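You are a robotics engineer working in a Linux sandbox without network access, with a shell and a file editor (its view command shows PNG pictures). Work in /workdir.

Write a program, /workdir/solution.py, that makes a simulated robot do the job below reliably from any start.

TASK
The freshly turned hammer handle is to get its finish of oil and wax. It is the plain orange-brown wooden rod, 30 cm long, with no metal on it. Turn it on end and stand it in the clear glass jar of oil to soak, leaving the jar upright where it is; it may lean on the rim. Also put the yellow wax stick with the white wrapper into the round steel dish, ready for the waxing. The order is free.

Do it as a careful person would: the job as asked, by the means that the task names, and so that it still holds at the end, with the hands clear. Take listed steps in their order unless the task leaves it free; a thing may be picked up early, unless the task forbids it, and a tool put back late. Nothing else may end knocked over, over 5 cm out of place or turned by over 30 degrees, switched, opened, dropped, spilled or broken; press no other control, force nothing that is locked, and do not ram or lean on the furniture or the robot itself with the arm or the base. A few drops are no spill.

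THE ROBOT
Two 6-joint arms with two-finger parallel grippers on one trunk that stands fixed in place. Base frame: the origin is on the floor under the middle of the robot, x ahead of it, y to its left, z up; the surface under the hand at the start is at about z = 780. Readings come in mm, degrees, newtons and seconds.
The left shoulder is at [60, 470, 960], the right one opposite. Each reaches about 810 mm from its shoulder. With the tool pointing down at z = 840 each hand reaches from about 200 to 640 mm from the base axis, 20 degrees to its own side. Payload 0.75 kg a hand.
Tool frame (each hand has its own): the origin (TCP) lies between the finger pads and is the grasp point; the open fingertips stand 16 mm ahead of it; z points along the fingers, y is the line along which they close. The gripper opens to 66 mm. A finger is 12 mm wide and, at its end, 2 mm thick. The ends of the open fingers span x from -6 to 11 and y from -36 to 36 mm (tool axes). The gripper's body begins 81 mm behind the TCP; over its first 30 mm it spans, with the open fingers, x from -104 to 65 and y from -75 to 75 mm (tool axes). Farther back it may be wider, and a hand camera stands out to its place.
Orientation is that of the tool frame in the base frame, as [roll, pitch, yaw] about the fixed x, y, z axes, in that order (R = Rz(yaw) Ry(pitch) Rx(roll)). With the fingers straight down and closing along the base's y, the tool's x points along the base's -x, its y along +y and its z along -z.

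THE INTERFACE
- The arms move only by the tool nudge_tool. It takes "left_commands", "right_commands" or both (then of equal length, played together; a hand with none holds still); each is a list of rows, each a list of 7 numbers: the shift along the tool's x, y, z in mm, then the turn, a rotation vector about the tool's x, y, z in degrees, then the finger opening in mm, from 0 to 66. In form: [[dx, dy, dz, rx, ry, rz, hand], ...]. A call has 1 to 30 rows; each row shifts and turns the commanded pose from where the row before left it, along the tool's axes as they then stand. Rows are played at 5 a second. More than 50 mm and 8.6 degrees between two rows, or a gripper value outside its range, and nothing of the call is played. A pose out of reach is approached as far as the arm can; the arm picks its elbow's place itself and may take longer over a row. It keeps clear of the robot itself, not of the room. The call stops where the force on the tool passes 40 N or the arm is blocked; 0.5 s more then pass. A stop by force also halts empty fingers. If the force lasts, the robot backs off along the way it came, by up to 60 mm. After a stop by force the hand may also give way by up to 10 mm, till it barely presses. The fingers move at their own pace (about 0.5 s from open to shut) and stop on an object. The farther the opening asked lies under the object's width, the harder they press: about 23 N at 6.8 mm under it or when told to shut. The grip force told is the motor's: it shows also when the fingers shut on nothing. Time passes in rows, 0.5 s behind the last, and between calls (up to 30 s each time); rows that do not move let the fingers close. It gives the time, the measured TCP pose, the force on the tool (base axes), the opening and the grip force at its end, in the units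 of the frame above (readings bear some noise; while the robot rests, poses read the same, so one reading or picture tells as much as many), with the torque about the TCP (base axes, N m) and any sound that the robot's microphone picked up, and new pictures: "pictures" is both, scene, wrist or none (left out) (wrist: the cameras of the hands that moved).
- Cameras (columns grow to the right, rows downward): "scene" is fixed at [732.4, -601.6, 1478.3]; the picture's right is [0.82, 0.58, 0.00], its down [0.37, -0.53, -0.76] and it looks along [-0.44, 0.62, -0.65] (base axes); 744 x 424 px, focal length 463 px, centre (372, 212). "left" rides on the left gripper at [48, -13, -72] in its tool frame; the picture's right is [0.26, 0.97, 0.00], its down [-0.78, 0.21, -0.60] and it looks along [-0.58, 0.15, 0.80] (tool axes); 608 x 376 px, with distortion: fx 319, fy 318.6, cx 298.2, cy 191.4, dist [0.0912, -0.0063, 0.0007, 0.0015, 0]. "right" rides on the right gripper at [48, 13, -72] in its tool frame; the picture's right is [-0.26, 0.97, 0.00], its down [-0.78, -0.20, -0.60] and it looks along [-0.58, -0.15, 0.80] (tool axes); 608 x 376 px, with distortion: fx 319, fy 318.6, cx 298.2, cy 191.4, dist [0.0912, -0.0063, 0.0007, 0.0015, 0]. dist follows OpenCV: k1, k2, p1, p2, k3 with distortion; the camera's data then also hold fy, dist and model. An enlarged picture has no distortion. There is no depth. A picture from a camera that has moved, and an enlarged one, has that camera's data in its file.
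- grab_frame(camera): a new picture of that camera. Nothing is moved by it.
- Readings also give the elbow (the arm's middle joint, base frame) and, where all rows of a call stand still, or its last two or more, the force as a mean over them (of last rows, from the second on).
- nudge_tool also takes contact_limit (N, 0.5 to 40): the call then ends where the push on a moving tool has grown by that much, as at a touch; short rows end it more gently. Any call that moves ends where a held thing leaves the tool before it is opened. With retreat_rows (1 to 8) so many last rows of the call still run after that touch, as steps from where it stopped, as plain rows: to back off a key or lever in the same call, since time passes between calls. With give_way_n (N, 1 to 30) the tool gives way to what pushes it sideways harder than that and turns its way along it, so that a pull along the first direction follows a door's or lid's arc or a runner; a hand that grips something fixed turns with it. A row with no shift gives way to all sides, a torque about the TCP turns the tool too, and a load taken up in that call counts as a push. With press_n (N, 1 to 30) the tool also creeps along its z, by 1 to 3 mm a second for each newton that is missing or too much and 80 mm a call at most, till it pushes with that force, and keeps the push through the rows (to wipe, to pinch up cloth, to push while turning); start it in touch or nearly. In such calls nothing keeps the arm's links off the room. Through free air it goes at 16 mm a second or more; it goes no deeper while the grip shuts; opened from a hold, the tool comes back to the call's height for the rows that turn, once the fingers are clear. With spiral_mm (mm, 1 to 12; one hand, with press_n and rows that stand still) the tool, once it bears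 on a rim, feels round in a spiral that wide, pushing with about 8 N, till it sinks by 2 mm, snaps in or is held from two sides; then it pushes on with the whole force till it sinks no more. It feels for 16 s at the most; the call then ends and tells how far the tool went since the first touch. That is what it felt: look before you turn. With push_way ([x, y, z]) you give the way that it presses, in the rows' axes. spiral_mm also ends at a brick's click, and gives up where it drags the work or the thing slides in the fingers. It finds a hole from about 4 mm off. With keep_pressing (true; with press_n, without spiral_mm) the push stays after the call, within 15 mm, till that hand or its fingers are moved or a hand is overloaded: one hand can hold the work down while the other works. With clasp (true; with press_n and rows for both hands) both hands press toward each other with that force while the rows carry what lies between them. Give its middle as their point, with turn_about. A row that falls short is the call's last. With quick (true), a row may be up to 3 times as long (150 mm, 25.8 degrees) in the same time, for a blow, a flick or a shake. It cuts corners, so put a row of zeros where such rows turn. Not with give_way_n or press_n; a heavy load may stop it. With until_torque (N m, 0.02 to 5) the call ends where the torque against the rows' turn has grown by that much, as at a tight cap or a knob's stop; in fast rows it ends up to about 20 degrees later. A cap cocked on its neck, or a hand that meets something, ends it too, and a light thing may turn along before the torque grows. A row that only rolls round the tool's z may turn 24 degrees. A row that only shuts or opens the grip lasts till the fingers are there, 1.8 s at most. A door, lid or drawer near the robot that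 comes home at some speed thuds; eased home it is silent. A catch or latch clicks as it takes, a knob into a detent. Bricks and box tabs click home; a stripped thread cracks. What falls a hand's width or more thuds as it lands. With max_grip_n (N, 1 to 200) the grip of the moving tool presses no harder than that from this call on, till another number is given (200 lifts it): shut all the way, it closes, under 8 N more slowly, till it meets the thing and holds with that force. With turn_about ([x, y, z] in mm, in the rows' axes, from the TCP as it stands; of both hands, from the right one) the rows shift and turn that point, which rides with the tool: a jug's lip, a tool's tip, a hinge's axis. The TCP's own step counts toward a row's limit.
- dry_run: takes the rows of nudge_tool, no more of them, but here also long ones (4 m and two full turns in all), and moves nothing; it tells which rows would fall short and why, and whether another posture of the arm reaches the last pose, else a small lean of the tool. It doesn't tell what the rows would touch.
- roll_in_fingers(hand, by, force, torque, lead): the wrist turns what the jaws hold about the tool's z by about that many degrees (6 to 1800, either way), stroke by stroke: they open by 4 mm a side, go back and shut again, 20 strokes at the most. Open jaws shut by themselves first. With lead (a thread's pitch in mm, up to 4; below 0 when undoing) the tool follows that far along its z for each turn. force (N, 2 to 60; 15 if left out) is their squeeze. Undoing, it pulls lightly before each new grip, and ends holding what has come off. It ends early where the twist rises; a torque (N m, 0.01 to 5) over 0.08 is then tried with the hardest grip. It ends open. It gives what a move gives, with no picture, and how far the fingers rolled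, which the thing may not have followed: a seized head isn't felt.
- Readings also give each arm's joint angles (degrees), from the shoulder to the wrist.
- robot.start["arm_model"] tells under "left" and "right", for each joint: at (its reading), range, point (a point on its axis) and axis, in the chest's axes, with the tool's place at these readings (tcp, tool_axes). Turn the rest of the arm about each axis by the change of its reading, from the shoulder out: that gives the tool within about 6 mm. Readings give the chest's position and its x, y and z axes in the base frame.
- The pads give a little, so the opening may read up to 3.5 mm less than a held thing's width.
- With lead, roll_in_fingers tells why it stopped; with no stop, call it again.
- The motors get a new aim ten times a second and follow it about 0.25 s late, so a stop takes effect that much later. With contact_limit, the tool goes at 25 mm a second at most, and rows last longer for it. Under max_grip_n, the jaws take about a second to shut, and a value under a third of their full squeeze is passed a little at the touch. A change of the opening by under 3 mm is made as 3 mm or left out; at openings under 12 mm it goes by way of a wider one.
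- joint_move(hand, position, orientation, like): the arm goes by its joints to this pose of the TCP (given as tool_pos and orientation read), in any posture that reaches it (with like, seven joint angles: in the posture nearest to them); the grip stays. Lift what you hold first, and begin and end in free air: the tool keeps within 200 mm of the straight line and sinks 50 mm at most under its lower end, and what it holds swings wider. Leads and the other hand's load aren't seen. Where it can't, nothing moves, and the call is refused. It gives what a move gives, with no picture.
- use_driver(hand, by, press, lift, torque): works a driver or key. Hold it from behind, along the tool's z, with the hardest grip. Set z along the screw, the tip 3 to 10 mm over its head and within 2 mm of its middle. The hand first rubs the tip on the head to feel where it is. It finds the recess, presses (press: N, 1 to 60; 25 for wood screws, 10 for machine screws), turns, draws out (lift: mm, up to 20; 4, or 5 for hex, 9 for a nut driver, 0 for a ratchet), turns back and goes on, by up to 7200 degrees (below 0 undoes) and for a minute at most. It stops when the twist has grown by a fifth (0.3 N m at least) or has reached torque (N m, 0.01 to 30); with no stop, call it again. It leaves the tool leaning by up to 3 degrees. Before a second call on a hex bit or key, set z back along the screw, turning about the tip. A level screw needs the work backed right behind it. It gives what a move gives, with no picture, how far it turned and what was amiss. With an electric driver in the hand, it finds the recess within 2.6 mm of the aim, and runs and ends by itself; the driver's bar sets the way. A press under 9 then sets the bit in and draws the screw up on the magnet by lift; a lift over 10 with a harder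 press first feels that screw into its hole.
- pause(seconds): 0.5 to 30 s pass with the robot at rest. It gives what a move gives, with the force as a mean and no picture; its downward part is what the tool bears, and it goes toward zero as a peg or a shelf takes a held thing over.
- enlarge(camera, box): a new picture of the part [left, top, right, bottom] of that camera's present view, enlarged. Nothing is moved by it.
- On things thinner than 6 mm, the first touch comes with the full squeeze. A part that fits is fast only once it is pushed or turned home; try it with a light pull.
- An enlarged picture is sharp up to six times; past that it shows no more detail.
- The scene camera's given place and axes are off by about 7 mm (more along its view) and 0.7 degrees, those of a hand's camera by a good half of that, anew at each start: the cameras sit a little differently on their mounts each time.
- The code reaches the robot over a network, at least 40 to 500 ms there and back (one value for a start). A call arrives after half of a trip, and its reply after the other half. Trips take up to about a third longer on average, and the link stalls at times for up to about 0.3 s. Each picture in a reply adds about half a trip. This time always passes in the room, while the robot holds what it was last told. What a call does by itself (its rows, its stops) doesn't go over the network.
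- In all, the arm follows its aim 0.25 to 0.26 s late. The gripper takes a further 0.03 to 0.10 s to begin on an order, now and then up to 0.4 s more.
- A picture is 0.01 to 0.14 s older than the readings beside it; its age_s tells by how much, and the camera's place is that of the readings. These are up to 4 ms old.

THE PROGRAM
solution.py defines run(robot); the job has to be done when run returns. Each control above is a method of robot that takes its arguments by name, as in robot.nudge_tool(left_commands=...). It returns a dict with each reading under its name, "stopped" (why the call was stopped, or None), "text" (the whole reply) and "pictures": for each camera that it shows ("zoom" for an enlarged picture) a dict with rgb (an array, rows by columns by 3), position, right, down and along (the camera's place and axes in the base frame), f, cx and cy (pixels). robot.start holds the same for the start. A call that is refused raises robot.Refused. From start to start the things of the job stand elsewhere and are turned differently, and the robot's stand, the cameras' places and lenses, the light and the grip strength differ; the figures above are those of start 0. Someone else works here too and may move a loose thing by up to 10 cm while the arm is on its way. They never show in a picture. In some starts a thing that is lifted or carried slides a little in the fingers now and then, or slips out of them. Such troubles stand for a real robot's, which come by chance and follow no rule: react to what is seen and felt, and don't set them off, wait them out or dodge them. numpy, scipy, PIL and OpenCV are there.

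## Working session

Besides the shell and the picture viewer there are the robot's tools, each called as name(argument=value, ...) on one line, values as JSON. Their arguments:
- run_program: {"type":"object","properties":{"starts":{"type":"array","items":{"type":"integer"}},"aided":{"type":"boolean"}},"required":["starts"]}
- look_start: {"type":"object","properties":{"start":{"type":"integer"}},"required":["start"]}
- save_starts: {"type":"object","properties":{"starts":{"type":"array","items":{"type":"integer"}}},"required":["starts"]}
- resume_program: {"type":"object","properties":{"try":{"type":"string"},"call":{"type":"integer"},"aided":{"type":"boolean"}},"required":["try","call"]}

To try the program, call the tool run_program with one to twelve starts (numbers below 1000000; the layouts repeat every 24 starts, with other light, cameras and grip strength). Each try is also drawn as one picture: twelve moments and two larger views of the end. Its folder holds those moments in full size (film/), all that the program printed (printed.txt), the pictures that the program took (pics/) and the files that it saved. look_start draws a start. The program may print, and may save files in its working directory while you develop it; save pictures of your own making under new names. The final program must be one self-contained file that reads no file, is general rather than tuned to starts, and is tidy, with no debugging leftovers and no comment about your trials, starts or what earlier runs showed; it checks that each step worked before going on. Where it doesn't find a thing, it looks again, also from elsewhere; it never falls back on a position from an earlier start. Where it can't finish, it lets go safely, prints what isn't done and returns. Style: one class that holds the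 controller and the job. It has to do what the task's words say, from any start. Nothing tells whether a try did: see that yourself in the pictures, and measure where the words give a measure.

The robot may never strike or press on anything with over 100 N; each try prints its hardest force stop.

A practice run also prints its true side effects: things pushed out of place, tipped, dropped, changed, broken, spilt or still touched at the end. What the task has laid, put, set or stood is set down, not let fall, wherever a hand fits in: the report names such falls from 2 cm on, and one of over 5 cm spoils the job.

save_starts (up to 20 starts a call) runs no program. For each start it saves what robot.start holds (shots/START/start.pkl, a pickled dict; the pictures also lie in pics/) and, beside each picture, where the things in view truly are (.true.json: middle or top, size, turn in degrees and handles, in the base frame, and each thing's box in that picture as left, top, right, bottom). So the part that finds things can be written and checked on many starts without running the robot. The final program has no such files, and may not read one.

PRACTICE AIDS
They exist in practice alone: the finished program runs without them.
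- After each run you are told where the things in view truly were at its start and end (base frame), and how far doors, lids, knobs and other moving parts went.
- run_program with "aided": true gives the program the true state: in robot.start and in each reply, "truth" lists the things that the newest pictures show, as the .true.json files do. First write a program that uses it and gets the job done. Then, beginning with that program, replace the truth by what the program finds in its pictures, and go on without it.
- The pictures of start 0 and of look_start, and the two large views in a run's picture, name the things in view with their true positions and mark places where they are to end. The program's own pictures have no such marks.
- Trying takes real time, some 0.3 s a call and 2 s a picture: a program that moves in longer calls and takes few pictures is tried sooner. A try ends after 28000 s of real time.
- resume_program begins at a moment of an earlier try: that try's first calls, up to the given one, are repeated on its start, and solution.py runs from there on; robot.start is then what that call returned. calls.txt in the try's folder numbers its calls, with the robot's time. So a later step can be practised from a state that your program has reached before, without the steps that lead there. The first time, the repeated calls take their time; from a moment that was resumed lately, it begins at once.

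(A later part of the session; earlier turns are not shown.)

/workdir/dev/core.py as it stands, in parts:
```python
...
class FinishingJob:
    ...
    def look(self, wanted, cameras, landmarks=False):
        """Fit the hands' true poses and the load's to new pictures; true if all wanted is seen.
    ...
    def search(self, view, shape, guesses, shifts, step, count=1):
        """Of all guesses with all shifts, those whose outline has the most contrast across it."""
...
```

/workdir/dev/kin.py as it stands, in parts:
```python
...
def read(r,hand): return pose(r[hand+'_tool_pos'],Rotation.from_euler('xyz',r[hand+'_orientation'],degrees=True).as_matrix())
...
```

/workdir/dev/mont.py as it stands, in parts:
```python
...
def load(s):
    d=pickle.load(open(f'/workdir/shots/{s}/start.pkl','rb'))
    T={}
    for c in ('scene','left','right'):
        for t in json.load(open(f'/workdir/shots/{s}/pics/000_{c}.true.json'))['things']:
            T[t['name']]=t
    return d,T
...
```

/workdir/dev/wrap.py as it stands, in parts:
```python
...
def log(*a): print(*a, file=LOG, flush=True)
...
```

run_program(starts=[200,206,202,213,214,215,216,217,218,219,220,221], aided=true)

```text
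start 200: the program ran to its end; ended at 204 s after 144 calls; force stops 0; side effects: none; picture: runs/022_start200/film.png
truly, at the start (base frame, mm): hammer handle middle [393.0, -220.0, 796.0], turned 0.0 degrees; jar of finishing oil middle [574.0, 76.0, 835.0], turned 132.0 degrees; wax stick middle [581.0, -108.0, 791.0], turned -27.0 degrees; steel oil dish middle [301.0, 169.0, 803.0], turned -1.0 degrees; centre punch middle [517.0, -278.0, 786.0], turned -86.0 degrees
truly, at the end (base frame, mm): hammer handle middle [573.0, 73.0, 934.0], turned 27.0 degrees; jar of finishing oil middle [574.0, 76.0, 835.0], turned 132.0 degrees; wax stick middle [298.0, 174.0, 816.0], turned -82.0 degrees; steel oil dish middle [301.0, 169.0, 803.0], turned -1.0 degrees; centre punch middle [517.0, -278.0, 786.0], turned -86.0 degrees; coarse sanding block middle [530.0, -490.0, 795.0], turned -94.0 degrees
truly, parts that move: caliper leg turns from 0 (shut) to 45 (open) degrees: 0 at the start, 0 to 0 on the way, 0 at the end; banjo lock lever turns from 0 (shut) to 50 (open) degrees: -0 at the start, -0 to -0 on the way, -0 at the end; tool rest lock lever turns from 0 (shut) to 90 (open) degrees: 0 at the start, 0 to 0 on the way, 0 at the end
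FAULT vessel-late handle
INJECT jar [39.  1.  0.]
Done: the wax is in the dish.
Done: the handle is in the jar.

start 206: the program ran to its end; ended at 145 s after 119 calls; force stops 0; side effects: none; picture: runs/022_start206/film.png
truly, at the start (base frame, mm): hammer handle middle [393.0, -170.0, 796.0], turned 0.0 degrees; jar of finishing oil middle [537.0, 80.0, 835.0], turned -165.0 degrees; wax stick middle [491.0, -49.0, 791.0], turned -39.0 degrees; steel oil dish middle [479.0, 226.0, 803.0], turned 65.0 degrees; centre punch middle [517.0, -228.0, 786.0], turned -86.0 degrees
truly, at the end (base frame, mm): hammer handle middle [534.0, 77.0, 934.0], turned 46.0 degrees; jar of finishing oil middle [537.0, 80.0, 835.0], turned -165.0 degrees; wax stick middle [469.0, 226.0, 817.0], turned -1.0 degrees; steel oil dish middle [479.0, 226.0, 803.0], turned 65.0 degrees; coarse sanding block middle [530.0, -440.0, 795.0], turned -94.0 degrees; centre punch middle [517.0, -228.0, 786.0], turned -86.0 degrees
truly, parts that move: caliper leg turns from 0 (shut) to 45 (open) degrees: 0 at the start, 0 to 0 on the way, 0 at the end
FAULT vessel-late wax
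INJECT dish [-76. -18.   0.]
Setback: the wax or the dish was not where expected
Done: the wax is in the dish.
Done: the handle is in the jar.

start 202: the program ran to its end; ended at 229 s after 193 calls; force stops 0; side effects: none; picture: runs/022_start202/film.png
truly, at the start (base frame, mm): hammer handle middle [393.0, -170.0, 796.0], turned 0.0 degrees; jar of finishing oil middle [492.0, 182.0, 835.0], turned -155.0 degrees; wax stick middle [578.0, -69.0, 791.0], turned 66.0 degrees; steel oil dish middle [354.0, 194.0, 803.0], turned -128.0 degrees; centre punch middle [517.0, -228.0, 786.0], turned -86.0 degrees; caliper leg middle [596.0, -212.0, 784.0], turned to 0.0 degrees (shut 0.0, open 45.0)
truly, at the end (base frame, mm): hammer handle middle [471.0, 156.0, 927.0], turned 62.0 degrees; jar of finishing oil middle [492.0, 182.0, 835.0], turned -155.0 degrees; wax stick middle [361.0, 208.0, 818.0], turned 74.0 degrees; steel oil dish middle [354.0, 195.0, 803.0], turned -128.0 degrees; coarse sanding block middle [530.0, -440.0, 795.0], turned -94.0 degrees; centre punch middle [517.0, -228.0, 786.0], turned -86.0 degrees
truly, parts that move: caliper leg turns from 0 (shut) to 45 (open) degrees: 0 at the start, 0 to 0 on the way, 0 at the end
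FAULT slide wax
INJECT slide -5 -14
Done: the wax is in the dish.
Done: the handle is in the jar.

start 213: the program ran to its end; ended at 218 s after 171 calls; force stops 0; side effects: none; picture: runs/022_start213/film.png
truly, at the start (base frame, mm): hammer handle middle [393.0, -170.0, 796.0], turned 0.0 degrees; jar of finishing oil middle [615.0, 16.0, 835.0], turned -159.0 degrees; wax stick middle [517.0, -11.0, 791.0], turned -118.0 degrees; steel oil dish middle [333.0, 189.0, 803.0], turned -2.0 degrees; centre punch middle [517.0, -228.0, 786.0], turned -86.0 degrees
truly, at the end (base frame, mm): hammer handle middle [622.0, 16.0, 934.0], turned -39.0 degrees; jar of finishing oil middle [615.0, 16.0, 835.0], turned -159.0 degrees; wax stick middle [334.0, 194.0, 816.0], turned -82.0 degrees; steel oil dish middle [333.0, 188.0, 803.0], turned -2.0 degrees; coarse sanding block middle [530.0, -440.0, 795.0], turned -94.0 degrees; centre punch middle [517.0, -228.0, 786.0], turned -86.0 degrees
truly, parts that move: caliper leg turns from 0 (shut) to 45 (open) degrees: 0 at the start, 0 to 0 on the way, 0 at the end; left bench drawer slides from 0 (shut) to 340 (open) mm: 0 at the start, 0 to 0 on the way, 0 at the end; tool rest lock lever turns from 0 (shut) to 90 (open) degrees: 0 at the start, 0 to 0 on the way, 0 at the end; banjo lock lever turns from 0 (shut) to 50 (open) degrees: -0 at the start, -0 to -0 on the way, -0 at the end; tool rest post slides from -24 (shut) to 25 (open) mm: -0 at the start, -0 to -0 on the way, -0 at the end; tool rest turns from -25 (shut) to 25 (open) degrees: 0 at the start, 0 to 0 on the way, 0 at the end
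FAULT vessel-late handle
INJECT jar [20. 28.  0.]
Setback: this way into the jar is too tight
Done: the wax is in the dish.
Done: the handle is in the jar.

start 214: the program ran to its end; ended at 209 s after 136 calls; force stops 0; side effects: none; picture: runs/022_start214/film.png
truly, at the start (base frame, mm): hammer handle middle [393.0, -220.0, 796.0], turned 0.0 degrees; jar of finishing oil middle [498.0, 91.0, 835.0], turned -80.0 degrees; wax stick middle [525.0, -147.0, 791.0], turned -171.0 degrees; steel oil dish middle [356.0, 60.0, 803.0], turned -129.0 degrees; centre punch middle [517.0, -278.0, 786.0], turned -86.0 degrees; caliper leg middle [596.0, -261.0, 784.0], turned to 0.0 degrees (shut 0.0, open 45.0); coarse sanding block middle [530.0, -490.0, 795.0], turned -94.0 degrees; outside calipers middle [645.0, -286.0, 781.0], turned -90.0 degrees; fine sanding block middle [620.0, -490.0, 795.0], turned -78.0 degrees
truly, at the end (base frame, mm): hammer handle middle [501.0, 85.0, 934.0], turned 45.0 degrees; jar of finishing oil middle [498.0, 91.0, 835.0], turned -80.0 degrees; wax stick middle [365.0, 69.0, 818.0], turned 48.0 degrees; steel oil dish middle [356.0, 60.0, 803.0], turned -129.0 degrees; centre punch middle [517.0, -278.0, 786.0], turned -86.0 degrees; coarse sanding block middle [530.0, -490.0, 795.0], turned -94.0 degrees
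truly, parts that move: caliper leg turns from 0 (shut) to 45 (open) degrees: 0 at the start, 0 to 0 on the way, 0 at the end; left bench drawer slides from 0 (shut) to 340 (open) mm: 0 at the start, 0 to 0 on the way, 0 at the end
FAULT slide wax
INJECT slide 14 -14
Done: the wax is in the dish.
Done: the handle is in the jar.

start 215: the program ran to its end; ended at 173 s after 149 calls; force stops 0; side effects: none; picture: runs/022_start215/film.png
truly, at the start (base frame, mm): hammer handle middle [393.0, -220.0, 796.0], turned 0.0 degrees; jar of finishing oil middle [604.0, 17.0, 835.0], turned -55.0 degrees; wax stick middle [519.0, -95.0, 791.0], turned -35.0 degrees; steel oil dish middle [298.0, 174.0, 803.0], turned 31.0 degrees; centre punch middle [517.0, -278.0, 786.0], turned -86.0 degrees
truly, at the end (base frame, mm): hammer handle middle [609.0, -16.0, 928.0], turned 40.0 degrees; jar of finishing oil middle [604.0, 17.0, 835.0], turned -55.0 degrees; wax stick middle [296.0, 188.0, 818.0], turned 105.0 degrees; steel oil dish middle [298.0, 174.0, 803.0], turned 31.0 degrees; coarse sanding block middle [530.0, -490.0, 795.0], turned -94.0 degrees; centre punch middle [517.0, -278.0, 786.0], turned -86.0 degrees
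truly, parts that move: caliper leg turns from 0 (shut) to 45 (open) degrees: 0 at the start, 0 to 0 on the way, 0 at the end; tool rest lock lever turns from 0 (shut) to 90 (open) degrees: 0 at the start, 0 to 0 on the way, 0 at the end; banjo lock lever turns from 0 (shut) to 50 (open) degrees: -0 at the start, -0 to -0 on the way, -0 at the end; tool rest post slides from -24 (shut) to 25 (open) mm: -0 at the start, -0 to -0 on the way, -0 at the end; tool rest turns from -25 (shut) to 25 (open) degrees: 0 at the start, 0 to 0 on the way, 0 at the end
FAULT slide wax
INJECT slide 4 20
Done: the wax is in the dish.
Done: the handle is in the jar.

start 216: the program ran to its end; ended at 206 s after 161 calls; force stops 0; side effects: none; picture: runs/022_start216/film.png
truly, at the start (base frame, mm): hammer handle middle [393.0, -220.0, 796.0], turned 0.0 degrees; jar of finishing oil middle [532.0, 104.0, 835.0], turned 59.0 degrees; wax stick middle [580.0, -40.0, 791.0], turned 70.0 degrees; steel oil dish middle [297.0, 132.0, 803.0], turned -40.0 degrees; centre punch middle [517.0, -278.0, 786.0], turned -86.0 degrees; caliper leg middle [596.0, -261.0, 784.0], turned to 0.0 degrees (shut 0.0, open 45.0)
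truly, at the end (base frame, mm): hammer handle middle [528.0, 100.0, 934.0], turned 75.0 degrees; jar of finishing oil middle [532.0, 104.0, 835.0], turned 59.0 degrees; wax stick middle [296.0, 139.0, 817.0], turned 120.0 degrees; steel oil dish middle [297.0, 132.0, 803.0], turned -40.0 degrees; coarse sanding block middle [530.0, -490.0, 795.0], turned -94.0 degrees; centre punch middle [517.0, -278.0, 786.0], turned -86.0 degrees
truly, parts that move: caliper leg turns from 0 (shut) to 45 (open) degrees: 0 at the start, 0 to 0 on the way, 0 at the end
FAULT vessel-late wax
INJECT dish [32. 15.  0.]
Done: the wax is in the dish.
Done: the handle is in the jar.

start 217: the program ran to its end; ended at 208 s after 143 calls; force stops 0; side effects: none; picture: runs/022_start217/film.png
truly, at the start (base frame, mm): hammer handle middle [393.0, -220.0, 796.0], turned 0.0 degrees; jar of finishing oil middle [568.0, -36.0, 835.0], turned 113.0 degrees; wax stick middle [489.0, -180.0, 791.0], turned -15.0 degrees; steel oil dish middle [431.0, 149.0, 803.0], turned -83.0 degrees; centre punch middle [517.0, -278.0, 786.0], turned -86.0 degrees; caliper leg middle [596.0, -261.0, 784.0], turned to 0.0 degrees (shut 0.0, open 45.0); coarse sanding block middle [530.0, -490.0, 795.0], turned -94.0 degrees; outside calipers middle [645.0, -286.0, 781.0], turned -90.0 degrees
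truly, at the end (base frame, mm): hammer handle middle [569.0, -34.0, 934.0], turned 38.0 degrees; jar of finishing oil middle [568.0, -36.0, 835.0], turned 113.0 degrees; wax stick middle [434.0, 154.0, 816.0], turned 44.0 degrees; steel oil dish middle [431.0, 149.0, 803.0], turned -83.0 degrees; coarse sanding block middle [530.0, -490.0, 795.0], turned -94.0 degrees; centre punch middle [517.0, -278.0, 786.0], turned -86.0 degrees
truly, parts that move: caliper leg turns from 0 (shut) to 45 (open) degrees: 0 at the start, 0 to 0 on the way, 0 at the end; left bench drawer slides from 0 (shut) to 340 (open) mm: 0 at the start, 0 to 0 on the way, 0 at the end; tool rest lock lever turns from 0 (shut) to 90 (open) degrees: 0 at the start, 0 to 0 on the way, 0 at the end; banjo lock lever turns from 0 (shut) to 50 (open) degrees: -0 at the start, -0 to -0 on the way, -0 at the end; tool rest turns from -25 (shut) to 25 (open) degrees: 0 at the start, 0 to 0 on the way, 0 at the end; tool rest post slides from -24 (shut) to 25 (open) mm: -0 at the start, -0 to -0 on the way, -0 at the end
FAULT vessel-late handle
INJECT jar [-53.  57.   0.]
Setback: the handle or the jar was not where expected
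Done: the wax is in the dish.
Done: the handle is in the jar.

start 218: the program ran to its end; ended at 154 s after 120 calls; force stops 1, the hardest at 40 N; side effects: none; picture: runs/022_start218/film.png
truly, at the start (base frame, mm): hammer handle middle [393.0, -220.0, 796.0], turned 0.0 degrees; jar of finishing oil middle [491.0, 25.0, 835.0], turned 100.0 degrees; wax stick middle [581.0, -130.0, 791.0], turned -17.0 degrees; steel oil dish middle [396.0, 149.0, 803.0], turned 10.0 degrees; centre punch middle [517.0, -278.0, 786.0], turned -86.0 degrees
truly, at the end (base frame, mm): hammer handle middle [488.0, 30.0, 934.0], turned 47.0 degrees; jar of finishing oil middle [491.0, 25.0, 835.0], turned 100.0 degrees; wax stick middle [396.0, 159.0, 817.0], turned 65.0 degrees; steel oil dish middle [397.0, 150.0, 803.0], turned 10.0 degrees; coarse sanding block middle [530.0, -490.0, 795.0], turned -94.0 degrees; centre punch middle [517.0, -278.0, 786.0], turned -86.0 degrees
truly, parts that move: caliper leg turns from 0 (shut) to 45 (open) degrees: 0 at the start, 0 to 0 on the way, 0 at the end
FAULT vessel-late wax
INJECT dish [-18.  59.   0.]
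Setback: the right arm was stopped: stopped (right hand): the force on the tool passed its limit at 40 N (the readings are from after the stop); the commanded pose is now the measured one
Done: the wax is in the dish.
Done: the handle is in the jar.

start 219: the program ran to its end; ended at 212 s after 162 calls; force stops 0; side effects: none; picture: runs/022_start219/film.png
truly, at the start (base frame, mm): hammer handle middle [393.0, -170.0, 796.0], turned 0.0 degrees; jar of finishing oil middle [577.0, 80.0, 835.0], turned -138.0 degrees; wax stick middle [584.0, -53.0, 791.0], turned 49.0 degrees; steel oil dish middle [330.0, 113.0, 803.0], turned -9.0 degrees; centre punch middle [517.0, -228.0, 786.0], turned -86.0 degrees; caliper leg middle [596.0, -212.0, 784.0], turned to 0.0 degrees (shut 0.0, open 45.0)
truly, at the end (base frame, mm): hammer handle middle [575.0, 77.0, 934.0], turned 45.0 degrees; jar of finishing oil middle [577.0, 80.0, 835.0], turned -138.0 degrees; wax stick middle [332.0, 126.0, 816.0], turned 95.0 degrees; steel oil dish middle [329.0, 120.0, 803.0], turned -5.0 degrees; coarse sanding block middle [530.0, -440.0, 795.0], turned -94.0 degrees; centre punch middle [517.0, -228.0, 786.0], turned -86.0 degrees
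truly, parts that move: caliper leg turns from 0 (shut) to 45 (open) degrees: 0 at the start, 0 to 0 on the way, 0 at the end; tool rest lock lever turns from 0 (shut) to 90 (open) degrees: 0 at the start, 0 to 0 on the way, 0 at the end; banjo lock lever turns from 0 (shut) to 50 (open) degrees: -0 at the start, -0 to -0 on the way, -0 at the end
FAULT vessel-early wax
INJECT dish [-4. 88.  0.]
Done: the wax is in the dish.
Done: the handle is in the jar.

start 220: the program ran to its end; ended at 135 s after 123 calls; force stops 0; side effects: none; picture: runs/022_start220/film.png
truly, at the start (base frame, mm): hammer handle middle [393.0, -170.0, 796.0], turned 0.0 degrees; jar of finishing oil middle [565.0, 97.0, 835.0], turned 2.0 degrees; wax stick middle [516.0, -106.0, 791.0], turned 31.0 degrees; steel oil dish middle [315.0, 65.0, 803.0], turned -110.0 degrees; centre punch middle [517.0, -228.0, 786.0], turned -86.0 degrees; caliper leg middle [596.0, -212.0, 784.0], turned to 0.0 degrees (shut 0.0, open 45.0)
truly, at the end (base frame, mm): hammer handle middle [563.0, 95.0, 934.0], turned 52.0 degrees; jar of finishing oil middle [565.0, 97.0, 835.0], turned 2.0 degrees; wax stick middle [313.0, 78.0, 818.0], turned -86.0 degrees; steel oil dish middle [315.0, 65.0, 803.0], turned -110.0 degrees; coarse sanding block middle [530.0, -440.0, 795.0], turned -94.0 degrees; centre punch middle [517.0, -228.0, 786.0], turned -86.0 degrees
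truly, parts that move: caliper leg turns from 0 (shut) to 45 (open) degrees: 0 at the start, 0 to 0 on the way, 0 at the end; tool rest lock lever turns from 0 (shut) to 90 (open) degrees: 0 at the start, 0 to 0 on the way, 0 at the end
FAULT vessel-late wax
INJECT dish [40.  5.  0.]
Done: the wax is in the dish.
Done: the handle is in the jar.

start 221: the program ran to its end; ended at 216 s after 199 calls; force stops 0; side effects: none; picture: runs/022_start221/film.png
truly, at the start (base frame, mm): hammer handle middle [393.0, -170.0, 796.0], turned 0.0 degrees; jar of finishing oil middle [539.0, 87.0, 835.0], turned -160.0 degrees; wax stick middle [543.0, -73.0, 791.0], turned -80.0 degrees; steel oil dish middle [450.0, 222.0, 803.0], turned 72.0 degrees; centre punch middle [517.0, -228.0, 786.0], turned -86.0 degrees; caliper leg middle [596.0, -211.0, 784.0], turned to 0.0 degrees (shut 0.0, open 45.0); outside calipers middle [645.0, -236.0, 781.0], turned -90.0 degrees
truly, at the end (base frame, mm): hammer handle middle [538.0, 86.0, 934.0], turned 72.0 degrees; jar of finishing oil middle [539.0, 87.0, 835.0], turned -160.0 degrees; wax stick middle [450.0, 231.0, 817.0], turned -98.0 degrees; steel oil dish middle [450.0, 222.0, 803.0], turned 72.0 degrees; coarse sanding block middle [530.0, -440.0, 795.0], turned -94.0 degrees; centre punch middle [517.0, -228.0, 786.0], turned -86.0 degrees
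truly, parts that move: caliper leg turns from 0 (shut) to 45 (open) degrees: 0 at the start, 0 to 0 on the way, 0 at the end; tool rest lock lever turns from 0 (shut) to 90 (open) degrees: 0 at the start, 0 to 0 on the way, 0 at the end; banjo lock lever turns from 0 (shut) to 50 (open) degrees: -0 at the start, -0 to -0 on the way, -0 at the end
FAULT slide wax
INJECT slide 1 -20
Done: the wax is in the dish.
Done: the handle is in the jar.
```

```bash
cd /workdir/runs; for s in 218 219 200 220; do echo "== $s"; sed -n '/^INJECT/,/^SET DOWN/p' 022_start$s/log.txt | grep -v "fingers\|berth" | cut -c1-175 | head -32; done
```

```text
== 218
INJECT dish [-18.1  59.4   0. ]
PUT
   #28 swing l [ 58.3 -45.4 157.3 -19.7  33.9  35.9] -> [ 0.1 -1.1 -0.3 -0.4  0.7  0.7] at [212.  310.7 949.2] gap 66.0 t 37.4
   refused joint_move it found no way there; nothing moved
   #28 swing r [ 37.5  31.8  50.8 -13.1  14.  -28.9] -> [-7.  16.5  2.4 18.9 49.8 81.6] at [ 580.5 -141.1  855.1] gap 25.2 t 37.4
   #29 swing r [17.9 47.2 53.1 14.9 48.7 52.9] -> [ 0.2  1.2 -0.1 -0.4  0.5 -0.1] at [ 677.9 -225.1  879.3] gap 25.2 t 39.4
   #30 swing r [51.9 43.7 35.  22.4 19.3 39.9] -> [-0.1  0.9  0.9 -0.3  0.6  0.4] at [ 505.3  136.2 1141.9] gap 25.2 t 41.0
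   #31 swing r [65.3 56.6 41.2 -2.1 30.2 11.7] -> [-0.2 -1.4 -0.4  0.9  0.7 -0.1] at [377.7 204.  924.1] gap 25.2 t 42.4
[11] #34 look({'wax': 60, 'dish': 18}, ['scene', 'left', 'right'], False) -> False: s:w 0.60/0.61 s:d 0.20/0.73 l:w 0.74/0.79 l:d 0.82/0.76 r:w 0.45/0.46 r:d 0.01/0.02
      bias l [ 1.   7.6 -5. ] [-2.2  0.9  2.5] r [-0.1  7.8 -7.6] [ 9.  -3.4 -9.5]
      held [12.5  0.  15. ] axis [-97.2   0.   23.6] rel [ -3.6  -0.1 125.4] dir [36.  64.6 67.3] TRUE [-20.  62. 126.] 43 61.0
   #35 push r [ 5.3 -3.1 30. ] [2.9 5.  3.2] got [ 2.5 -2.6 15.3] [1.7 4.8 3.2] F [-14.7 -26.3  -4.9] gap 25.2 z 939.4
   #36 swing l [ 25.3 -27.7 107.9   2.2  98.8   3.1] -> [ 0.2 -2.5  1.  -0.2 -0.5  0.4] at [ 243.3  382.9 1104. ] gap 66.0 t 49.4
   #37 stopped: stopped (right hand): the force on the tool passed its limit at 40 N (the readings are fro
SETBACK RuntimeError('the right arm was stopped: stopped (right hand): the force on the tool passed its limit at 40 N (the readings are from after the stop); the commanded pos
PUT
[12] #41 find('dish', None) -> None: s:d 0.13/0.88 s:d 0.91/1.00
      at [398.2 151.5 780. ] [100.   0.   0.] False
[13] #43 refresh() -> True: s:d 0.13/0.88 s:d 0.91/1.00
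   #44 swing l [ 57.2 -24.3 133.9 -11.2  43.8  29.4] -> [-0.5 -2.2 -0.3  0.5  0.7 -0.6] at [248.3 239.5 988.6] gap 66.0 t 56.1
[14] #46 look({'dish': 18}, ['scene', 'left'], False) -> True: s:d 0.91/1.00 l:d 0.94/1.00
      bias l [ 4.4  5.6 -4.2] [-2.2  1.1  2.3] r [-0.1  7.8 -7.6] [ 9.  -3.4 -9.5]
      held [12.5  0.  15. ] axis [-97.2   0.   23.6] rel [ 73.3  23.  175.1] dir [35.7 53.2 76.8] TRUE [ 72.  29. 176.] 50 56.0
   #47 swing r [58.2 51.1 48.2 17.5 37.3 -6.2] -> [-0.1  1.5 -0.6 -0.7 -0.   0.4] at [402.9 155.4 892. ] gap 25.2 t 58.2
[15] #50 look({'wax': 60, 'dish': 18}, ['scene', 'left', 'right'], False) -> True: s:w 0.81/0.56 s:d 0.87/0.78 l:w 0.82/0.75 l:d 0.92/0.73 r:w 0.63/0.42 r:d 0.47/0.27
      bias l [ 5.  8. -5.] [-1.6  0.7  1.7] r [  3.2  16.7 -14.9] [10.8 -1.4 -9. ]
      held [10.9  0.   3.9] axis [-97.5   0.   22.3] rel [ 5.6  7.9 94.2] dir [43.7 73.1 52.4] TRUE [ 6.  8. 93.] 32 59.0
   #51 push r [ -0.3   1.  -29. ] [0.1 1.4 1.6] got [-3.1  2.2 -0.2] [1.9 0.9 1.8] F [ 5.7 10.   4.5] gap 25.2 z 884.5
   #52 push r [  2.2  -2.6 -27.5] [-0.  0. -0.] got [  1.6  -2.6 -21.8] [ 0.2 -0.5  0.3] F [2.8 7.2 4.6] gap 25.2 z 862.7
[16] #55 look({'wax': 24, 'dish': 18}, ['scene', 'left', 'right'], False) -> True: s:w 0.60/0.25 s:d 0.88/0.74 l:w 0.70/0.62 l:d 0.93/0.66 r:w 0.64/0.43 r:d 0.47/0.27
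      bias l [ 2.5  9.5 -5.6] [-2.   0.2  2.9] r [  1.7  15.9 -15.2] [10.6 -3.8 -9.4]
      held [10.7 -0.   5.2] axis [-96.4   0.   26.8] rel [ 3.5  8.2 70.8] dir [41.1 73.1 54.5] TRUE [ 2.  9. 70.] 33 61.0
== 219
INJECT dish [-4.1 87.7  0. ]
PUT
SPOT True 2.2
LAY [380.  40.] [100.   0.]
   #31 swing r [ 53.2  48.   50.5 151.7 -71.   67.3] -> [-0.2 -0.4  0.9  0.5  0.3 -0.4] at [484.5 -43.  894.2] gap 24.9 t 44.1
   #32 swing r [ 65.3  47.9  55.4 158.6 -67.8  74.2] -> [-0.  -0.  -0.9 -0.  -0.8 -0.3] at [362.8  40.3 866.1] gap 24.9 t 45.2
SET DOWN
== 200
INJECT jar [39.1  0.8  0. ]
PUT
SPOT True 2.5
LAY [380. -40.] [  -0. -100.]
   #78 swing r [ 52.5  42.8  63.4   3.3  70.4 -36.2] -> [-0.1 -1.4  0.4 -0.4  0.1  0.4] at [381.3 -27.  867.7] gap 23.8 t 106.6
SET DOWN
== 220
INJECT dish [40.   5.2  0. ]
PUT
   #28 swing l [ 84.9 -14.8 138.7 -47.5  40.1  81.8] -> [-0.1 -2.1 -0.4  0.5  0.6 -0.3] at [182.2 164.9 955.7] gap 66.0 t 30.3
   #29 swing r [ 58.6  40.7  57.4   8.1  61.  139.2] -> [-0.1  1.1 -0.3  0.1  0.5 -0.3] at [352.5  58.9 906.7] gap 24.1 t 33.4
   #30 swing r [ 58.3  42.9  58.6  11.   55.9 143.2] -> [ 0.1 -1.1  0.3 -0.1  0.  -0.5] at [354.   70.5 903. ] gap 24.1 t 34.3
[11] #33 look({'wax': 60, 'dish': 18}, ['scene', 'left', 'right'], False) -> True: s:w 0.53/0.21 s:d 0.20/0.68 l:w 0.99/0.64 l:d 0.90/0.99 r:w 0.82/0.35 r:d 0.57/0.23
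      bias l [18.7 -9.9 -0.1] [-2.5 -0.2 -3.2] r [25.   8.1  1.3] [ 5.9 -2.2  4.1]
      held [ 3.6  0.  10.3] axis [-98.9  -0.   14.9] rel [ 29.5  20.2 120.7] dir [ -3.4 -85.4 -51.9] TRUE [ 44.  16. 115.] 31 -89.0
   #34 push r [-29.6 -10.  -15.5] [-0.3 -2.   1.1] got [-29.2 -12.9 -33.8] [-1.7 -0.8  0.8] F [13.3 21.4 -3.5] gap 24.1 z 874.7
   #35 push r [ 0.6  3.9 17.6] [ 0. -0.  0.] got [-0.2  2.5 12.8] [-0.3  0.2 -0.1] F [ 0.7  0.7 -9.5] gap 24.1 z 887.5
[12] #38 look({'wax': 60, 'dish': 18}, ['scene', 'left', 'right'], False) -> True: s:w 0.22/0.66 s:d 0.21/0.62 l:w 0.88/0.71 l:d 0.93/0.87 r:w 0.76/0.35 r:d 0.44/0.22
      bias l [20.9 -8.2 -1.4] [-1.7 -0.3 -3.5] r [27.6  7.4  0.1] [ 8.3 -1.   3.8]
      held [ 3.4  0.  10.6] axis [-98.9  -0.   14.8] rel [ 2.6  8.9 97.9] dir [ -1.9 -86.2 -50.6] TRUE [14.  5. 94.] 29 -88.0
   #39 push r [ -3.4   1.2 -32.8] [ 0.7 -3.4  4.2] got [ -2.2   3.  -17.4] [ 1.8 -4.   4. ] F [ 7.8 13.8 -0.2] gap 24.1 z 868.9
   #40 push r [-1.5 -2.7  0. ] [-0.  0.  0.] got [-1.9 -3.4 -5.7] [-0.5  0.2  0.1] F [10.3 18.6 -3.1] gap 24.1 z 863.2
[13] #43 look({'wax': 24, 'dish': 18}, ['scene', 'left', 'right'], False) -> True: s:w 0.08/0.43 s:d 0.25/0.47 l:w 0.63/0.64 l:d 0.88/0.70 r:w 0.74/0.35 r:d 0.50/0.35
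      bias l [20.5 -5.3 -0.6] [-1.1 -0.2 -2.7] r [37.6  3.6 -1.3] [2.1 0.6 0.5]
      held [ 1.5 -0.  13.4] axis [-99.4   0.   11.2] rel [11.1  4.5 70.4] dir [ 14.7 -84.8 -51. ] TRUE [ 9.  5. 71.] 31 -81.0
   #44 push r [-10.6   5.8   0.4] [-0.6  7.3 -0.5] got [-12.1   7.6  19.9] [ 0.9  6.3 -0.3] F [-11.7 -18.3  -0.5] gap 24.1 z 881.7
   #45 push r [  0.7  -3.  -24.3] [-0.  0. -0.] got [  2.   -0.2 -19.3] [ 0.4 -0.1  0. ] F [0.7 2.4 5.1] gap 24.1 z 862.4
   #46 push r [-1.5 -3.1  0. ] [-0.  0. -0.] got [-2.3 -4.5 -8.2] [-0.6  0.4  0. ] F [3.9 7.1 2.5] gap 24.1 z 854.2
   #47 push r [1.1 1.9 0. ] [-0.  0. -0.] got [0.  0.1 1. ] [0. 0. 0.] F [ -8.9 -15.    0.1] gap 24.1 z 855.2
   #48 push r [1.1 1.8 0. ] [-0.  0. -0.] got [1.5 2.3 2.6] [ 0.3 -0.1  0.1] F [-11.4 -17.8   1.1] gap 24.1 z 857.8
[14] #51 look({'wax': 24, 'dish': 18}, ['scene', 'left', 'right'], False) -> True: s:w 0.08/0.39 s:d 0.25/0.44 l:w 0.84/0.67 l:d 0.91/0.68 r:w 0.81/0.35 r:d 0.57/0.29
      bias l [20.1 -4.8 -0.2] [-1.3 -0.2 -1.9] r [36.5  3.3 -2.9] [ 2.6 -1.2 -0.3]
      held [ 3.2  0.  10.8] axis [-99.   -0.   13.9] rel [-2.5  9.7 67.7] dir [ 10.  -84.1 -53.2] TRUE [-3. 10. 67.] 31 -85.0
SET DOWN
```

```bash
cd /workdir/runs; python3 - <<'E'
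import re,glob,numpy as np
S={'d':[],'j':[]}
for f in glob.glob('01[89]_*/log.txt')+glob.glob('02[12]_*/log.txt'):
    inj=False
    for l in open(f):
        if l.startswith('INJECT dish') or l.startswith('INJECT jar'): inj=True
        if ' look(' in l and not inj:
            for k,s,v in re.findall(r's:([dj]) ([\d.]+)/([\d.]+)',l):
                if float(v)>.55: S[k].append((float(s),float(v),f[:12]))
for k in S: print(k,len(S[k]),sorted(S[k])[:10])
H={'wax':[],'handle':[]}
for f in glob.glob('022_*/log.txt'):
    L=open(f).read().split('\n')
    for i,l in enumerate(L):
        m=re.search(r"look\(\{'(wax|handle)': 60, ",l)
        if m and ('swing' in L[i-1] or 'follow' in L[i-1]):
            t=re.search(r'TRUE \[(.*?)\]',L[i+2])
            if t: H[m.group(1)].append(float(t.group(1).split()[2]))
print({k:sorted(v) for k,v in H.items()})
E
grep -B12 -A3 "too tight" 022_start213/log.txt | cut -c1-190; grep -h "berth" 022_*/log.txt | sed 's/.*cost//' | tr -d '[]' | awk '{print ($1<$2?$1:$2)}' | sort -n | tail -12 | tr '\n' ' '
```

```text
d 143 [(0.54, 0.9, '021_start200'), (0.57, 0.87, '018_start224'), (0.59, 1.0, '021_start200'), (0.6, 1.0, '021_start200'), (0.6, 1.0, '021_start200'), (0.6, 1.0, '022_start200'), (0.61, 1.0, '019_start104'), (0.65, 0.85, '021_start200'), (0.65, 1.0, '019_start101'), (0.67, 0.78, '021_start200')]
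j 154 [(0.66, 0.79, '018_start89/'), (0.67, 0.87, '021_start205'), (0.67, 1.0, '018_start233'), (0.68, 0.85, '018_start97/'), (0.68, 0.85, '019_start107'), (0.68, 0.87, '021_start200'), (0.68, 0.87, '021_start205'), (0.68, 0.94, '021_start205'), (0.68, 1.0, '019_start107'), (0.69, 0.88, '019_start107')]
{'wax': [93.0, 108.0, 109.0, 113.0, 115.0, 117.0, 117.0, 117.0, 120.0, 120.0, 123.0, 123.0, 124.0, 126.0], 'handle': [285.0, 287.0, 294.0, 294.0, 299.0, 303.0, 304.0, 304.0, 305.0, 306.0, 306.0, 312.0, 319.0, 482.0]}
      bias l [ -1.5 -28.3   5.7] [ 2.8 -3.  -3.2] r [ -1.2 -16.    0.8] [1.3 0.3 1.2]
      held [17.4 -0.   1.5] axis [ 98.3  -0.  -18.5] rel [-320.   -80.6   73.8] dir [ -1.9 100.    1.4] TRUE [-321.  -82.   74.] 90 0.0
   #115 swing l [ 82.9   7.2  64.4  23.3  77.2 -49.8] -> [-0.1  0.1  0.2 -0.5 -0.3  0.4] at [  43.4  -45.2 1192.3] gap 22.1 t 137.1
   refused joint_move it found no way there; nothing moved
   #115 swing l [ 29.1  21.8  70.8  11.7 -28.8 -57.6] -> [ 53.7 -14.5  -6.2  11.1 105.7   8.2] at [  43.4  -45.2 1192.3] gap 22.1 t 137.1
   #117 follow l [ 29.1  21.8  70.8  11.7 -28.8 -57.6] -> [ 14.4  -4.8  -2.4  20.8  30.2 -14.3] at [ 523.2   -2.8 1271.8] gap 22.1
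   refused joint_move it found no way there; nothing moved
   #117 swing l [ 42.3  38.8  72.   29.3 -32.2 -30.1] -> [  1.2 -21.8  -3.6   3.2  33.6 -41.8] at [ 523.2   -2.8 1271.8] gap 22.1 t 144.9
   #118 follow l [ 42.3  38.8  72.   29.3 -32.2 -30.1] -> [  1.1 -21.3  -3.6   4.8  33.3 -42.4] at [ 525.8   -3.7 1266.4] gap 22.1
[29] #120 look({'handle': 60, 'jar': 18}, ['scene', 'right'], False) -> True: s:h 0.98/0.65 s:j 0.80/1.00 r:h 0.14/0.06 r:j 0.66/0.72
      bias l [  5.4 -21.4  12.4] [ 4.  -3.2  3.3] r [  0.5 -14.5  -4.6] [ 1.7 -0.4  0.5]
      held [ 14.2   0.  -30.8] axis [ 97.5   0.  -22.1] rel [-101.5   30.   480.5] dir [ 37.4  56.3 -73.7] TRUE [-90.  28. 482.] 37 -19.0
SETBACK RuntimeError('this way into the jar is too tight')
   #121 push l [-6.9 -6.9 23.3] [-4.9  4.3  0.6] got [ -7.4 -16.2  10.2] [-2.1  3.4  5.3] F [-6.6 15.  -2.6] gap 22.1 z 1283.3
PUT
[30] #123 refresh() -> False: s:d 0.81/1.00 s:j 0.65/1.00
2. 2. 2. 2.1 2.2 2.4 2.8 3.2 3.4 3.7 4.2 4.3 
```

```bash
cd /workdir/runs; sed -n '/^GRASP handle/,$p' 022_start213/log.txt | grep -v "push\|fingers\|bias" | cut -c1-175 | head -60; sed -n 113,120p 022_start213/calls.txt
```

```text
GRASP handle right at -15 tilt -10 lean 0 x1.0 flip 0 1.0s
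   #65 swing r [ 45.2  26.2  83.6  -2.2  75.6 129.6] -> [-0.2 -1.8  0.5 -0.   0.3 -0.3] at [ 399.7 -171.3  926.7] gap 58.2 t 75.3
[19] #68 refresh() -> False: s:d 0.80/1.00 s:j 0.66/1.00 s:h 0.94/0.90 s:h 0.59/0.92
[20] #70 look({'handle': 17.5}, ['right'], True) -> True: r:h 0.98/0.53 r:d 0.00/0.00 r:j 0.00/0.00
[21] #73 look({'handle': 17.5}, ['right'], True) -> True: r:h 1.00/0.64 r:d 0.00/0.00 r:j 0.00/0.00
INJECT jar [19.6 28.3  0. ]
PUT
SPOT True 3.2
LAY [300. -80.] [  0. 100.]
   #79 swing r [ 59.5  36.3  76.8  -3.6  79.1 146.5] -> [-0.1 -1.7  0.6 -0.3 -0.3 -0.2] at [301.5 -97.4 866.7] gap 24.3 t 91.6
SET DOWN
   #89 swing r [ 31.7 -26.8 108.6  -3.3  96.4   1.9] -> [ 0.3 -1.  -0.2 -0.1 -0.   0.4] at [ 248.4 -380.5 1105.1] gap 58.2 t 108.2
[22] #91 in_vessel('scene', 'wax', 0) -> True: s:w 0.63/1.00 s:w 0.73/1.00 s:w 0.86/1.00
[23] #94 find('jar', None) -> None: s:j 0.48/0.85 s:j 0.65/1.00
      at [619.7   2.5 780. ] [100.   0.   0.] False
[24] #96 find('handle', None) -> None: s:h 0.96/1.00 s:h 0.65/1.00 s:h 0.14/1.00 s:h 0.19/1.00
      at [299.2 -77.7 796.3] [ -1.3 100.    0. ] False
GRASP handle left at -15 tilt -10 lean 0 x1.0 flip 0 0.4s
   #98 swing l [ 62.7  34.5  65.8   2.8  62.  -32.1] -> [-0.3 -1.8  0.6  0.   0.5 -0.1] at [301.5 -66.7 939.6] gap 57.9 t 116.9
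[25] #101 refresh() -> False: s:d 0.81/1.00 s:j 0.65/1.00 s:h 0.97/1.00 s:h 0.57/1.00
[26] #104 look({'handle': 17.5}, ['left'], True) -> True: l:h 0.98/0.62 l:d 0.00/0.00 l:j 0.00/0.00
PUT
[27] #110 refresh() -> False: s:d 0.82/1.00 s:j 0.66/1.00
   #112 swing r [ 40.1  15.8  87.8   3.3  37.3 -13.2] -> [-0.2 -1.9  0.5 -0.3  0.9  0.2] at [ 474.1 -128.1 1021.4] gap 65.9 t 133.3
[28] #114 look({'jar': 18}, ['scene', 'right'], False) -> True: s:j 0.66/1.00 r:j 0.62/0.76
      held [17.4 -0.   1.5] axis [ 98.3  -0.  -18.5] rel [-320.   -80.6   73.8] dir [ -1.9 100.    1.4] TRUE [-321.  -82.   74.] 90 0.0
   #115 swing l [ 82.9   7.2  64.4  23.3  77.2 -49.8] -> [-0.1  0.1  0.2 -0.5 -0.3  0.4] at [  43.4  -45.2 1192.3] gap 22.1 t 137.1
   refused joint_move it found no way there; nothing moved
   #115 swing l [ 29.1  21.8  70.8  11.7 -28.8 -57.6] -> [ 53.7 -14.5  -6.2  11.1 105.7   8.2] at [  43.4  -45.2 1192.3] gap 22.1 t 137.1
   #117 follow l [ 29.1  21.8  70.8  11.7 -28.8 -57.6] -> [ 14.4  -4.8  -2.4  20.8  30.2 -14.3] at [ 523.2   -2.8 1271.8] gap 22.1
   refused joint_move it found no way there; nothing moved
   #117 swing l [ 42.3  38.8  72.   29.3 -32.2 -30.1] -> [  1.2 -21.8  -3.6   3.2  33.6 -41.8] at [ 523.2   -2.8 1271.8] gap 22.1 t 144.9
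   #118 follow l [ 42.3  38.8  72.   29.3 -32.2 -30.1] -> [  1.1 -21.3  -3.6   4.8  33.3 -42.4] at [ 525.8   -3.7 1266.4] gap 22.1
[29] #120 look({'handle': 60, 'jar': 18}, ['scene', 'right'], False) -> True: s:h 0.98/0.65 s:j 0.80/1.00 r:h 0.14/0.06 r:j 0.66/0.72
      held [ 14.2   0.  -30.8] axis [ 97.5   0.  -22.1] rel [-101.5   30.   480.5] dir [ 37.4  56.3 -73.7] TRUE [-90.  28. 482.] 37 -19.0
SETBACK RuntimeError('this way into the jar is too tight')
PUT
[30] #123 refresh() -> False: s:d 0.81/1.00 s:j 0.65/1.00
   #124 swing r [ 30.3  19.9  79.3  24.3  51.4 -41.1] -> [ 0.3 -1.9  0.8 -0.8 -0.2  0.4] at [ 502.6 -151.2 1021.6] gap 65.9 t 153.8
[31] #126 look({'jar': 18}, ['scene', 'right'], False) -> True: s:j 0.65/1.00 r:j 0.66/0.78
      held [ 14.2   0.  -30.8] axis [ 97.5   0.  -22.1] rel [-111.9   11.9  491.2] dir [ 27.1  55.7 -78.5] TRUE [-97.  15. 474.] 35 -12.0
   #127 swing l [ 41.3  27.4  56.6 114.7 -22.5 -35.8] -> [ 0.1 -1.7  0.7  0.9  0.2 -0.8] at [ 612.6   57.9 1243.8] gap 22.1 t 157.3
   #128 swing l [ 44.6  46.7  54.4  88.6 -25.3 100.1] -> [-0.  -1.6  0.3  0.4  0.  -0.1] at [ 644.2   -1.7 1060.9] gap 22.1 t 159.9
[32] #130 look({'handle': 60, 'jar': 18}, ['scene', 'right'], False) -> True: s:h 0.80/0.66 s:j 0.72/0.82 r:h 0.94/0.49 r:j 0.67/0.77
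      held [  0.4  -0.  -20.4] axis [ 96.4  -0.  -26.7] rel [ 11.6  23.7 285. ] dir [-3.8  9.2 99.5] TRUE [ 15.  24. 285.] 175 -33.0
      berth [  0.  -0. 100.] cost [2.4 2.4]
[33] #134 look({'handle': 60, 'jar': 18}, ['scene', 'right'], False) -> True: s:h 0.94/0.70 s:j 0.70/0.88 r:h 0.92/0.60 r:j 0.66/0.70
      held [ -1.9   0.  -18.1] axis [ 97.   -0.  -24.2] rel [  0.6  -4.3 278.6] dir [ 3.7  1.  99.9] TRUE [  5.  -4. 276.] 177 -38.0
      berth [  0.  -0. 100.] cost [2. 2.]
[34] #139 look({'handle': 60, 'jar': 18}, ['scene', 'right'], False) -> True: s:h 0.94/0.71 s:j 0.70/0.87 r:h 0.93/0.59 r:j 0.64/0.72
      held [ -1.7   0.  -18.2] axis [ 97.2  -0.  -23.6] rel [  2.5  -4.4 283. ] dir [ 3.1 -2.1 99.9] TRUE [  7.  -4. 280.] 176 -39.0
      berth [  0.  -0. 100.] cost [2. 2.]
[35] #143 look({'handle': 24, 'jar': 18}, ['scene', 'right'], False) -> True: s:h 0.93/0.67 s:j 0.71/0.84 r:h 0.95/0.67 r:j 0.65/0.70
      held [  5.    0.  -19.3] axis [ 96.1   0.  -27.6] rel [ -0.7   4.2 257.4] dir [-6.9  1.6 99.8] TRUE [  3.   5. 257.] 177 -38.0
      berth [  0.  -0. 100.] cost [2.1 2.1]
[36] #147 look({'handle': 24, 'jar': 18}, ['scene', 'right'], False) -> True: s:h 0.91/0.69 s:j 0.70/0.85 r:h 0.91/0.69 r:j 0.66/0.69
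      held [  2.2  -0.  -18.5] axis [ 96.6  -0.  -25.7] rel [ -0.1  -0.5 257.1] dir [ 2.7  1.7 99.9] TRUE [  3.   0. 254.] 178 -38.0
      berth [  0.  -0. 100.] cost [2. 2.]
[37] #151 look({'handle': 24, 'jar': 18}, ['scene', 'right'], False) -> True: s:h 0.92/0.68 s:j 0.66/0.85 r:h 0.90/0.71 r:j 0.63/0.70
      held [  4.6   0.  -18.6] axis [ 96.3   0.  -26.9] rel [ -2.8  -1.1 246.9] dir [ -2.6  -0.2 100. ] TRUE [  1.   0. 244.] 179 -38.0
113 133.4 s enlarge
114 133.7 s enlarge
115 137.1 s joint_move
116 143.9 s nudge_tool
117 144.9 s nudge_tool
118 145.9 s nudge_tool
119 146.1 s enlarge
120 146.3 s enlarge
```

View /workdir/runs/022_start213/film.png

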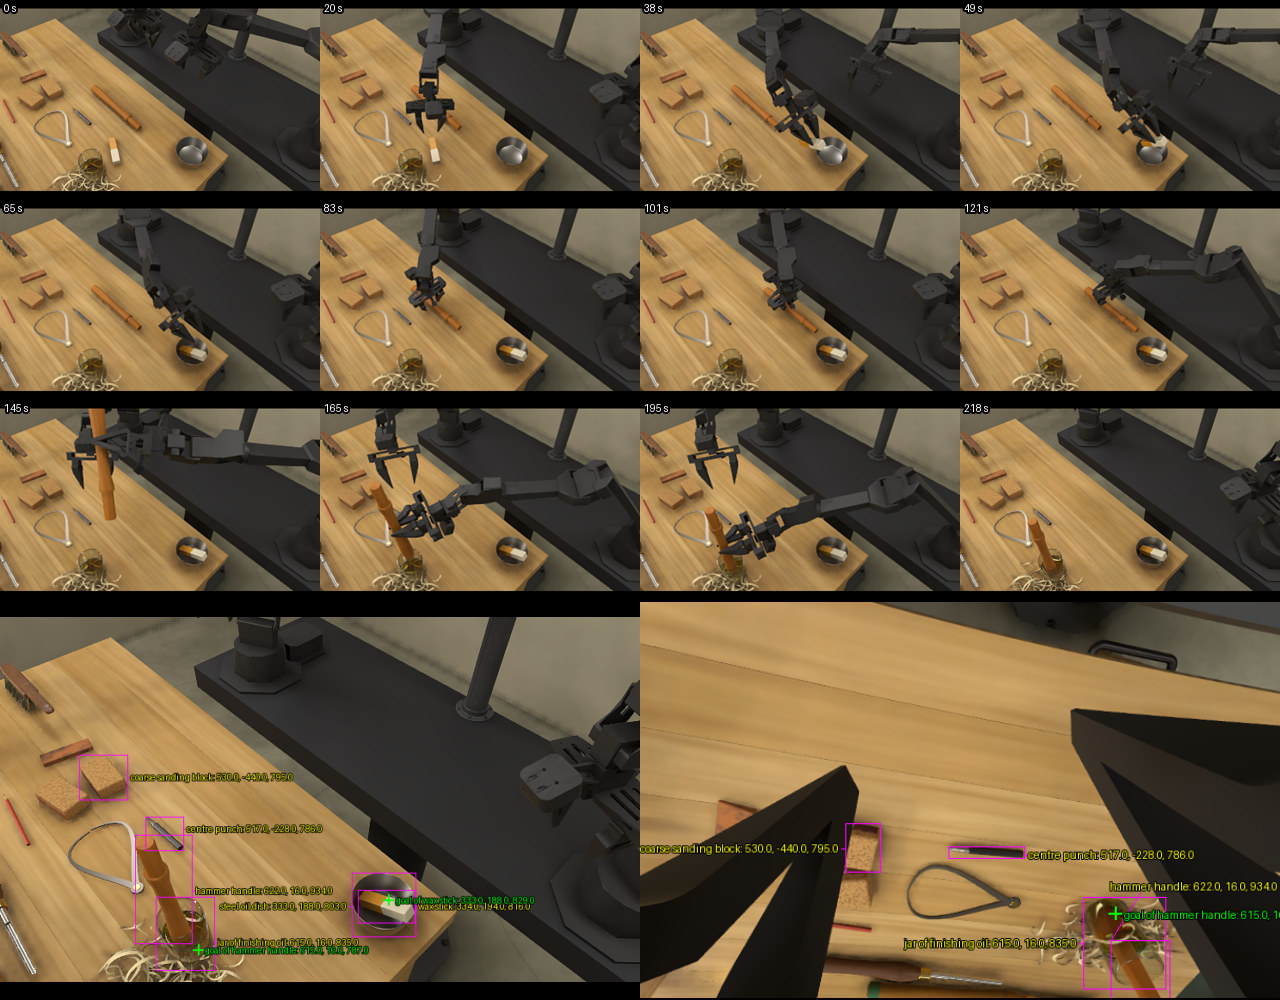

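```bash
cd /workdir/dev; python3 - <<'E'
import cv2,json,numpy as np,glob
fs=['../runs/022_start213/pics/000_scene','../runs/019_start109/pics/000_scene','../start0/pics/000_scene']
ims=[]
for f in fs:
    im=cv2.imread(f+'.png'); j=json.load(open(f+'.json')); print({k:j[k] for k in j if k in('position','f','cx','cy')})
    ims.append(cv2.resize(im,(744,int(744*im.shape[0]/im.shape[1]))))
    print(im.shape)
cv2.imwrite('v.png',np.vstack(ims))
E
```

```text
{'position': [725.8, 426.8, 1585.2], 'f': 582.5, 'cx': 372.0, 'cy': 212.0}
(424, 744, 3)
{'position': [873.9, -590.6, 1451.5], 'f': 533.5, 'cx': 372.0, 'cy': 212.0}
(424, 744, 3)
{'position': [732.4, -601.6, 1478.3], 'f': 463.3, 'cx': 372.0, 'cy': 212.0}
(424, 744, 3)
```

View /workdir/dev/v.png

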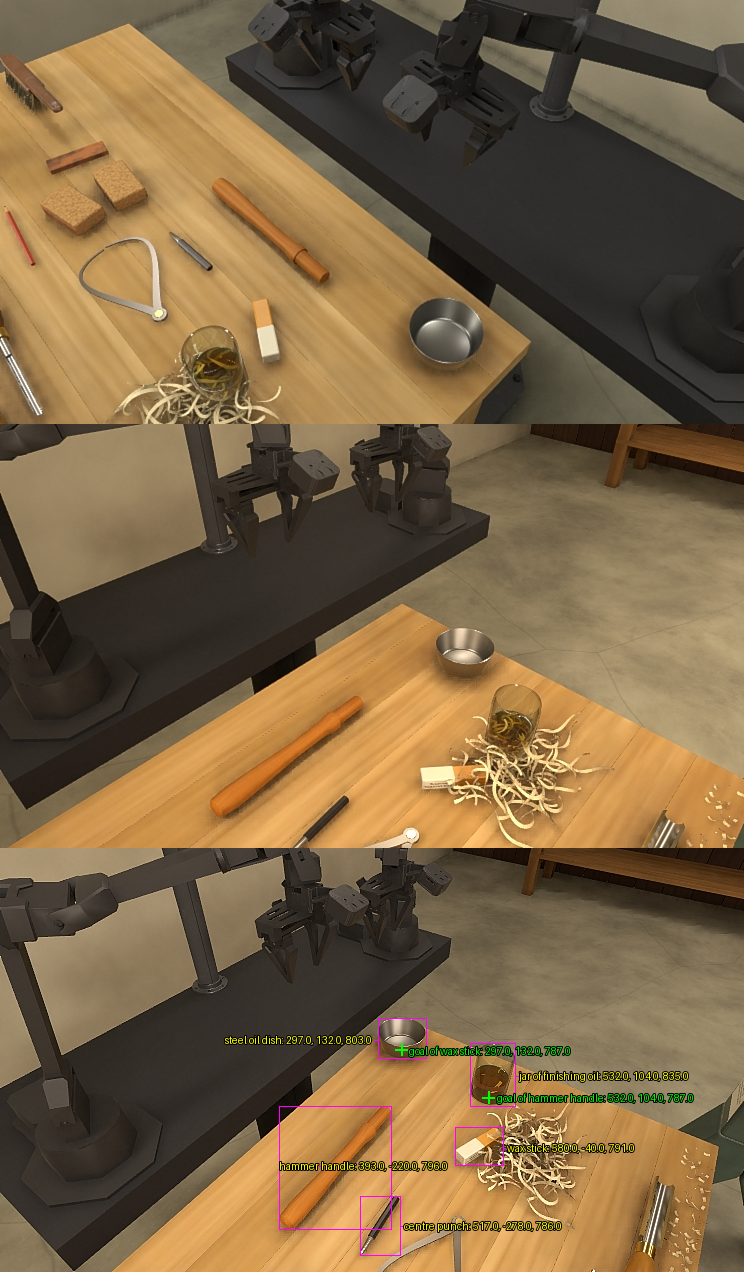

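```bash
cd /workdir/dev; python3 - <<'E'
import json,numpy as np
fs=['../runs/022_start213/pics/000_scene','../runs/019_start109/pics/000_scene','../start0/pics/000_scene']
for f,(u,v) in zip(fs,[(552,108),(219,545-424),(210,984-848)]):
    j=json.load(open(f+'.json')); d=np.array(j['along'])+np.array(j['right'])*(u-j['cx'])/j['f']+np.array(j['down'])*(v-j['cy'])/j['f']
    p=np.array(j['position']); t=(833-p[2])/d[2]; print(p+t*d, 'radius', 13*t/j['f'])
E
```

```text
[-207.66790063   -8.99218804  833.        ] radius 26.81038505553944
[-199.55682484    3.19546336  833.        ] radius 31.755316018810298
[-239.12066348   24.16505039  833.        ] radius 34.64645328260989
```

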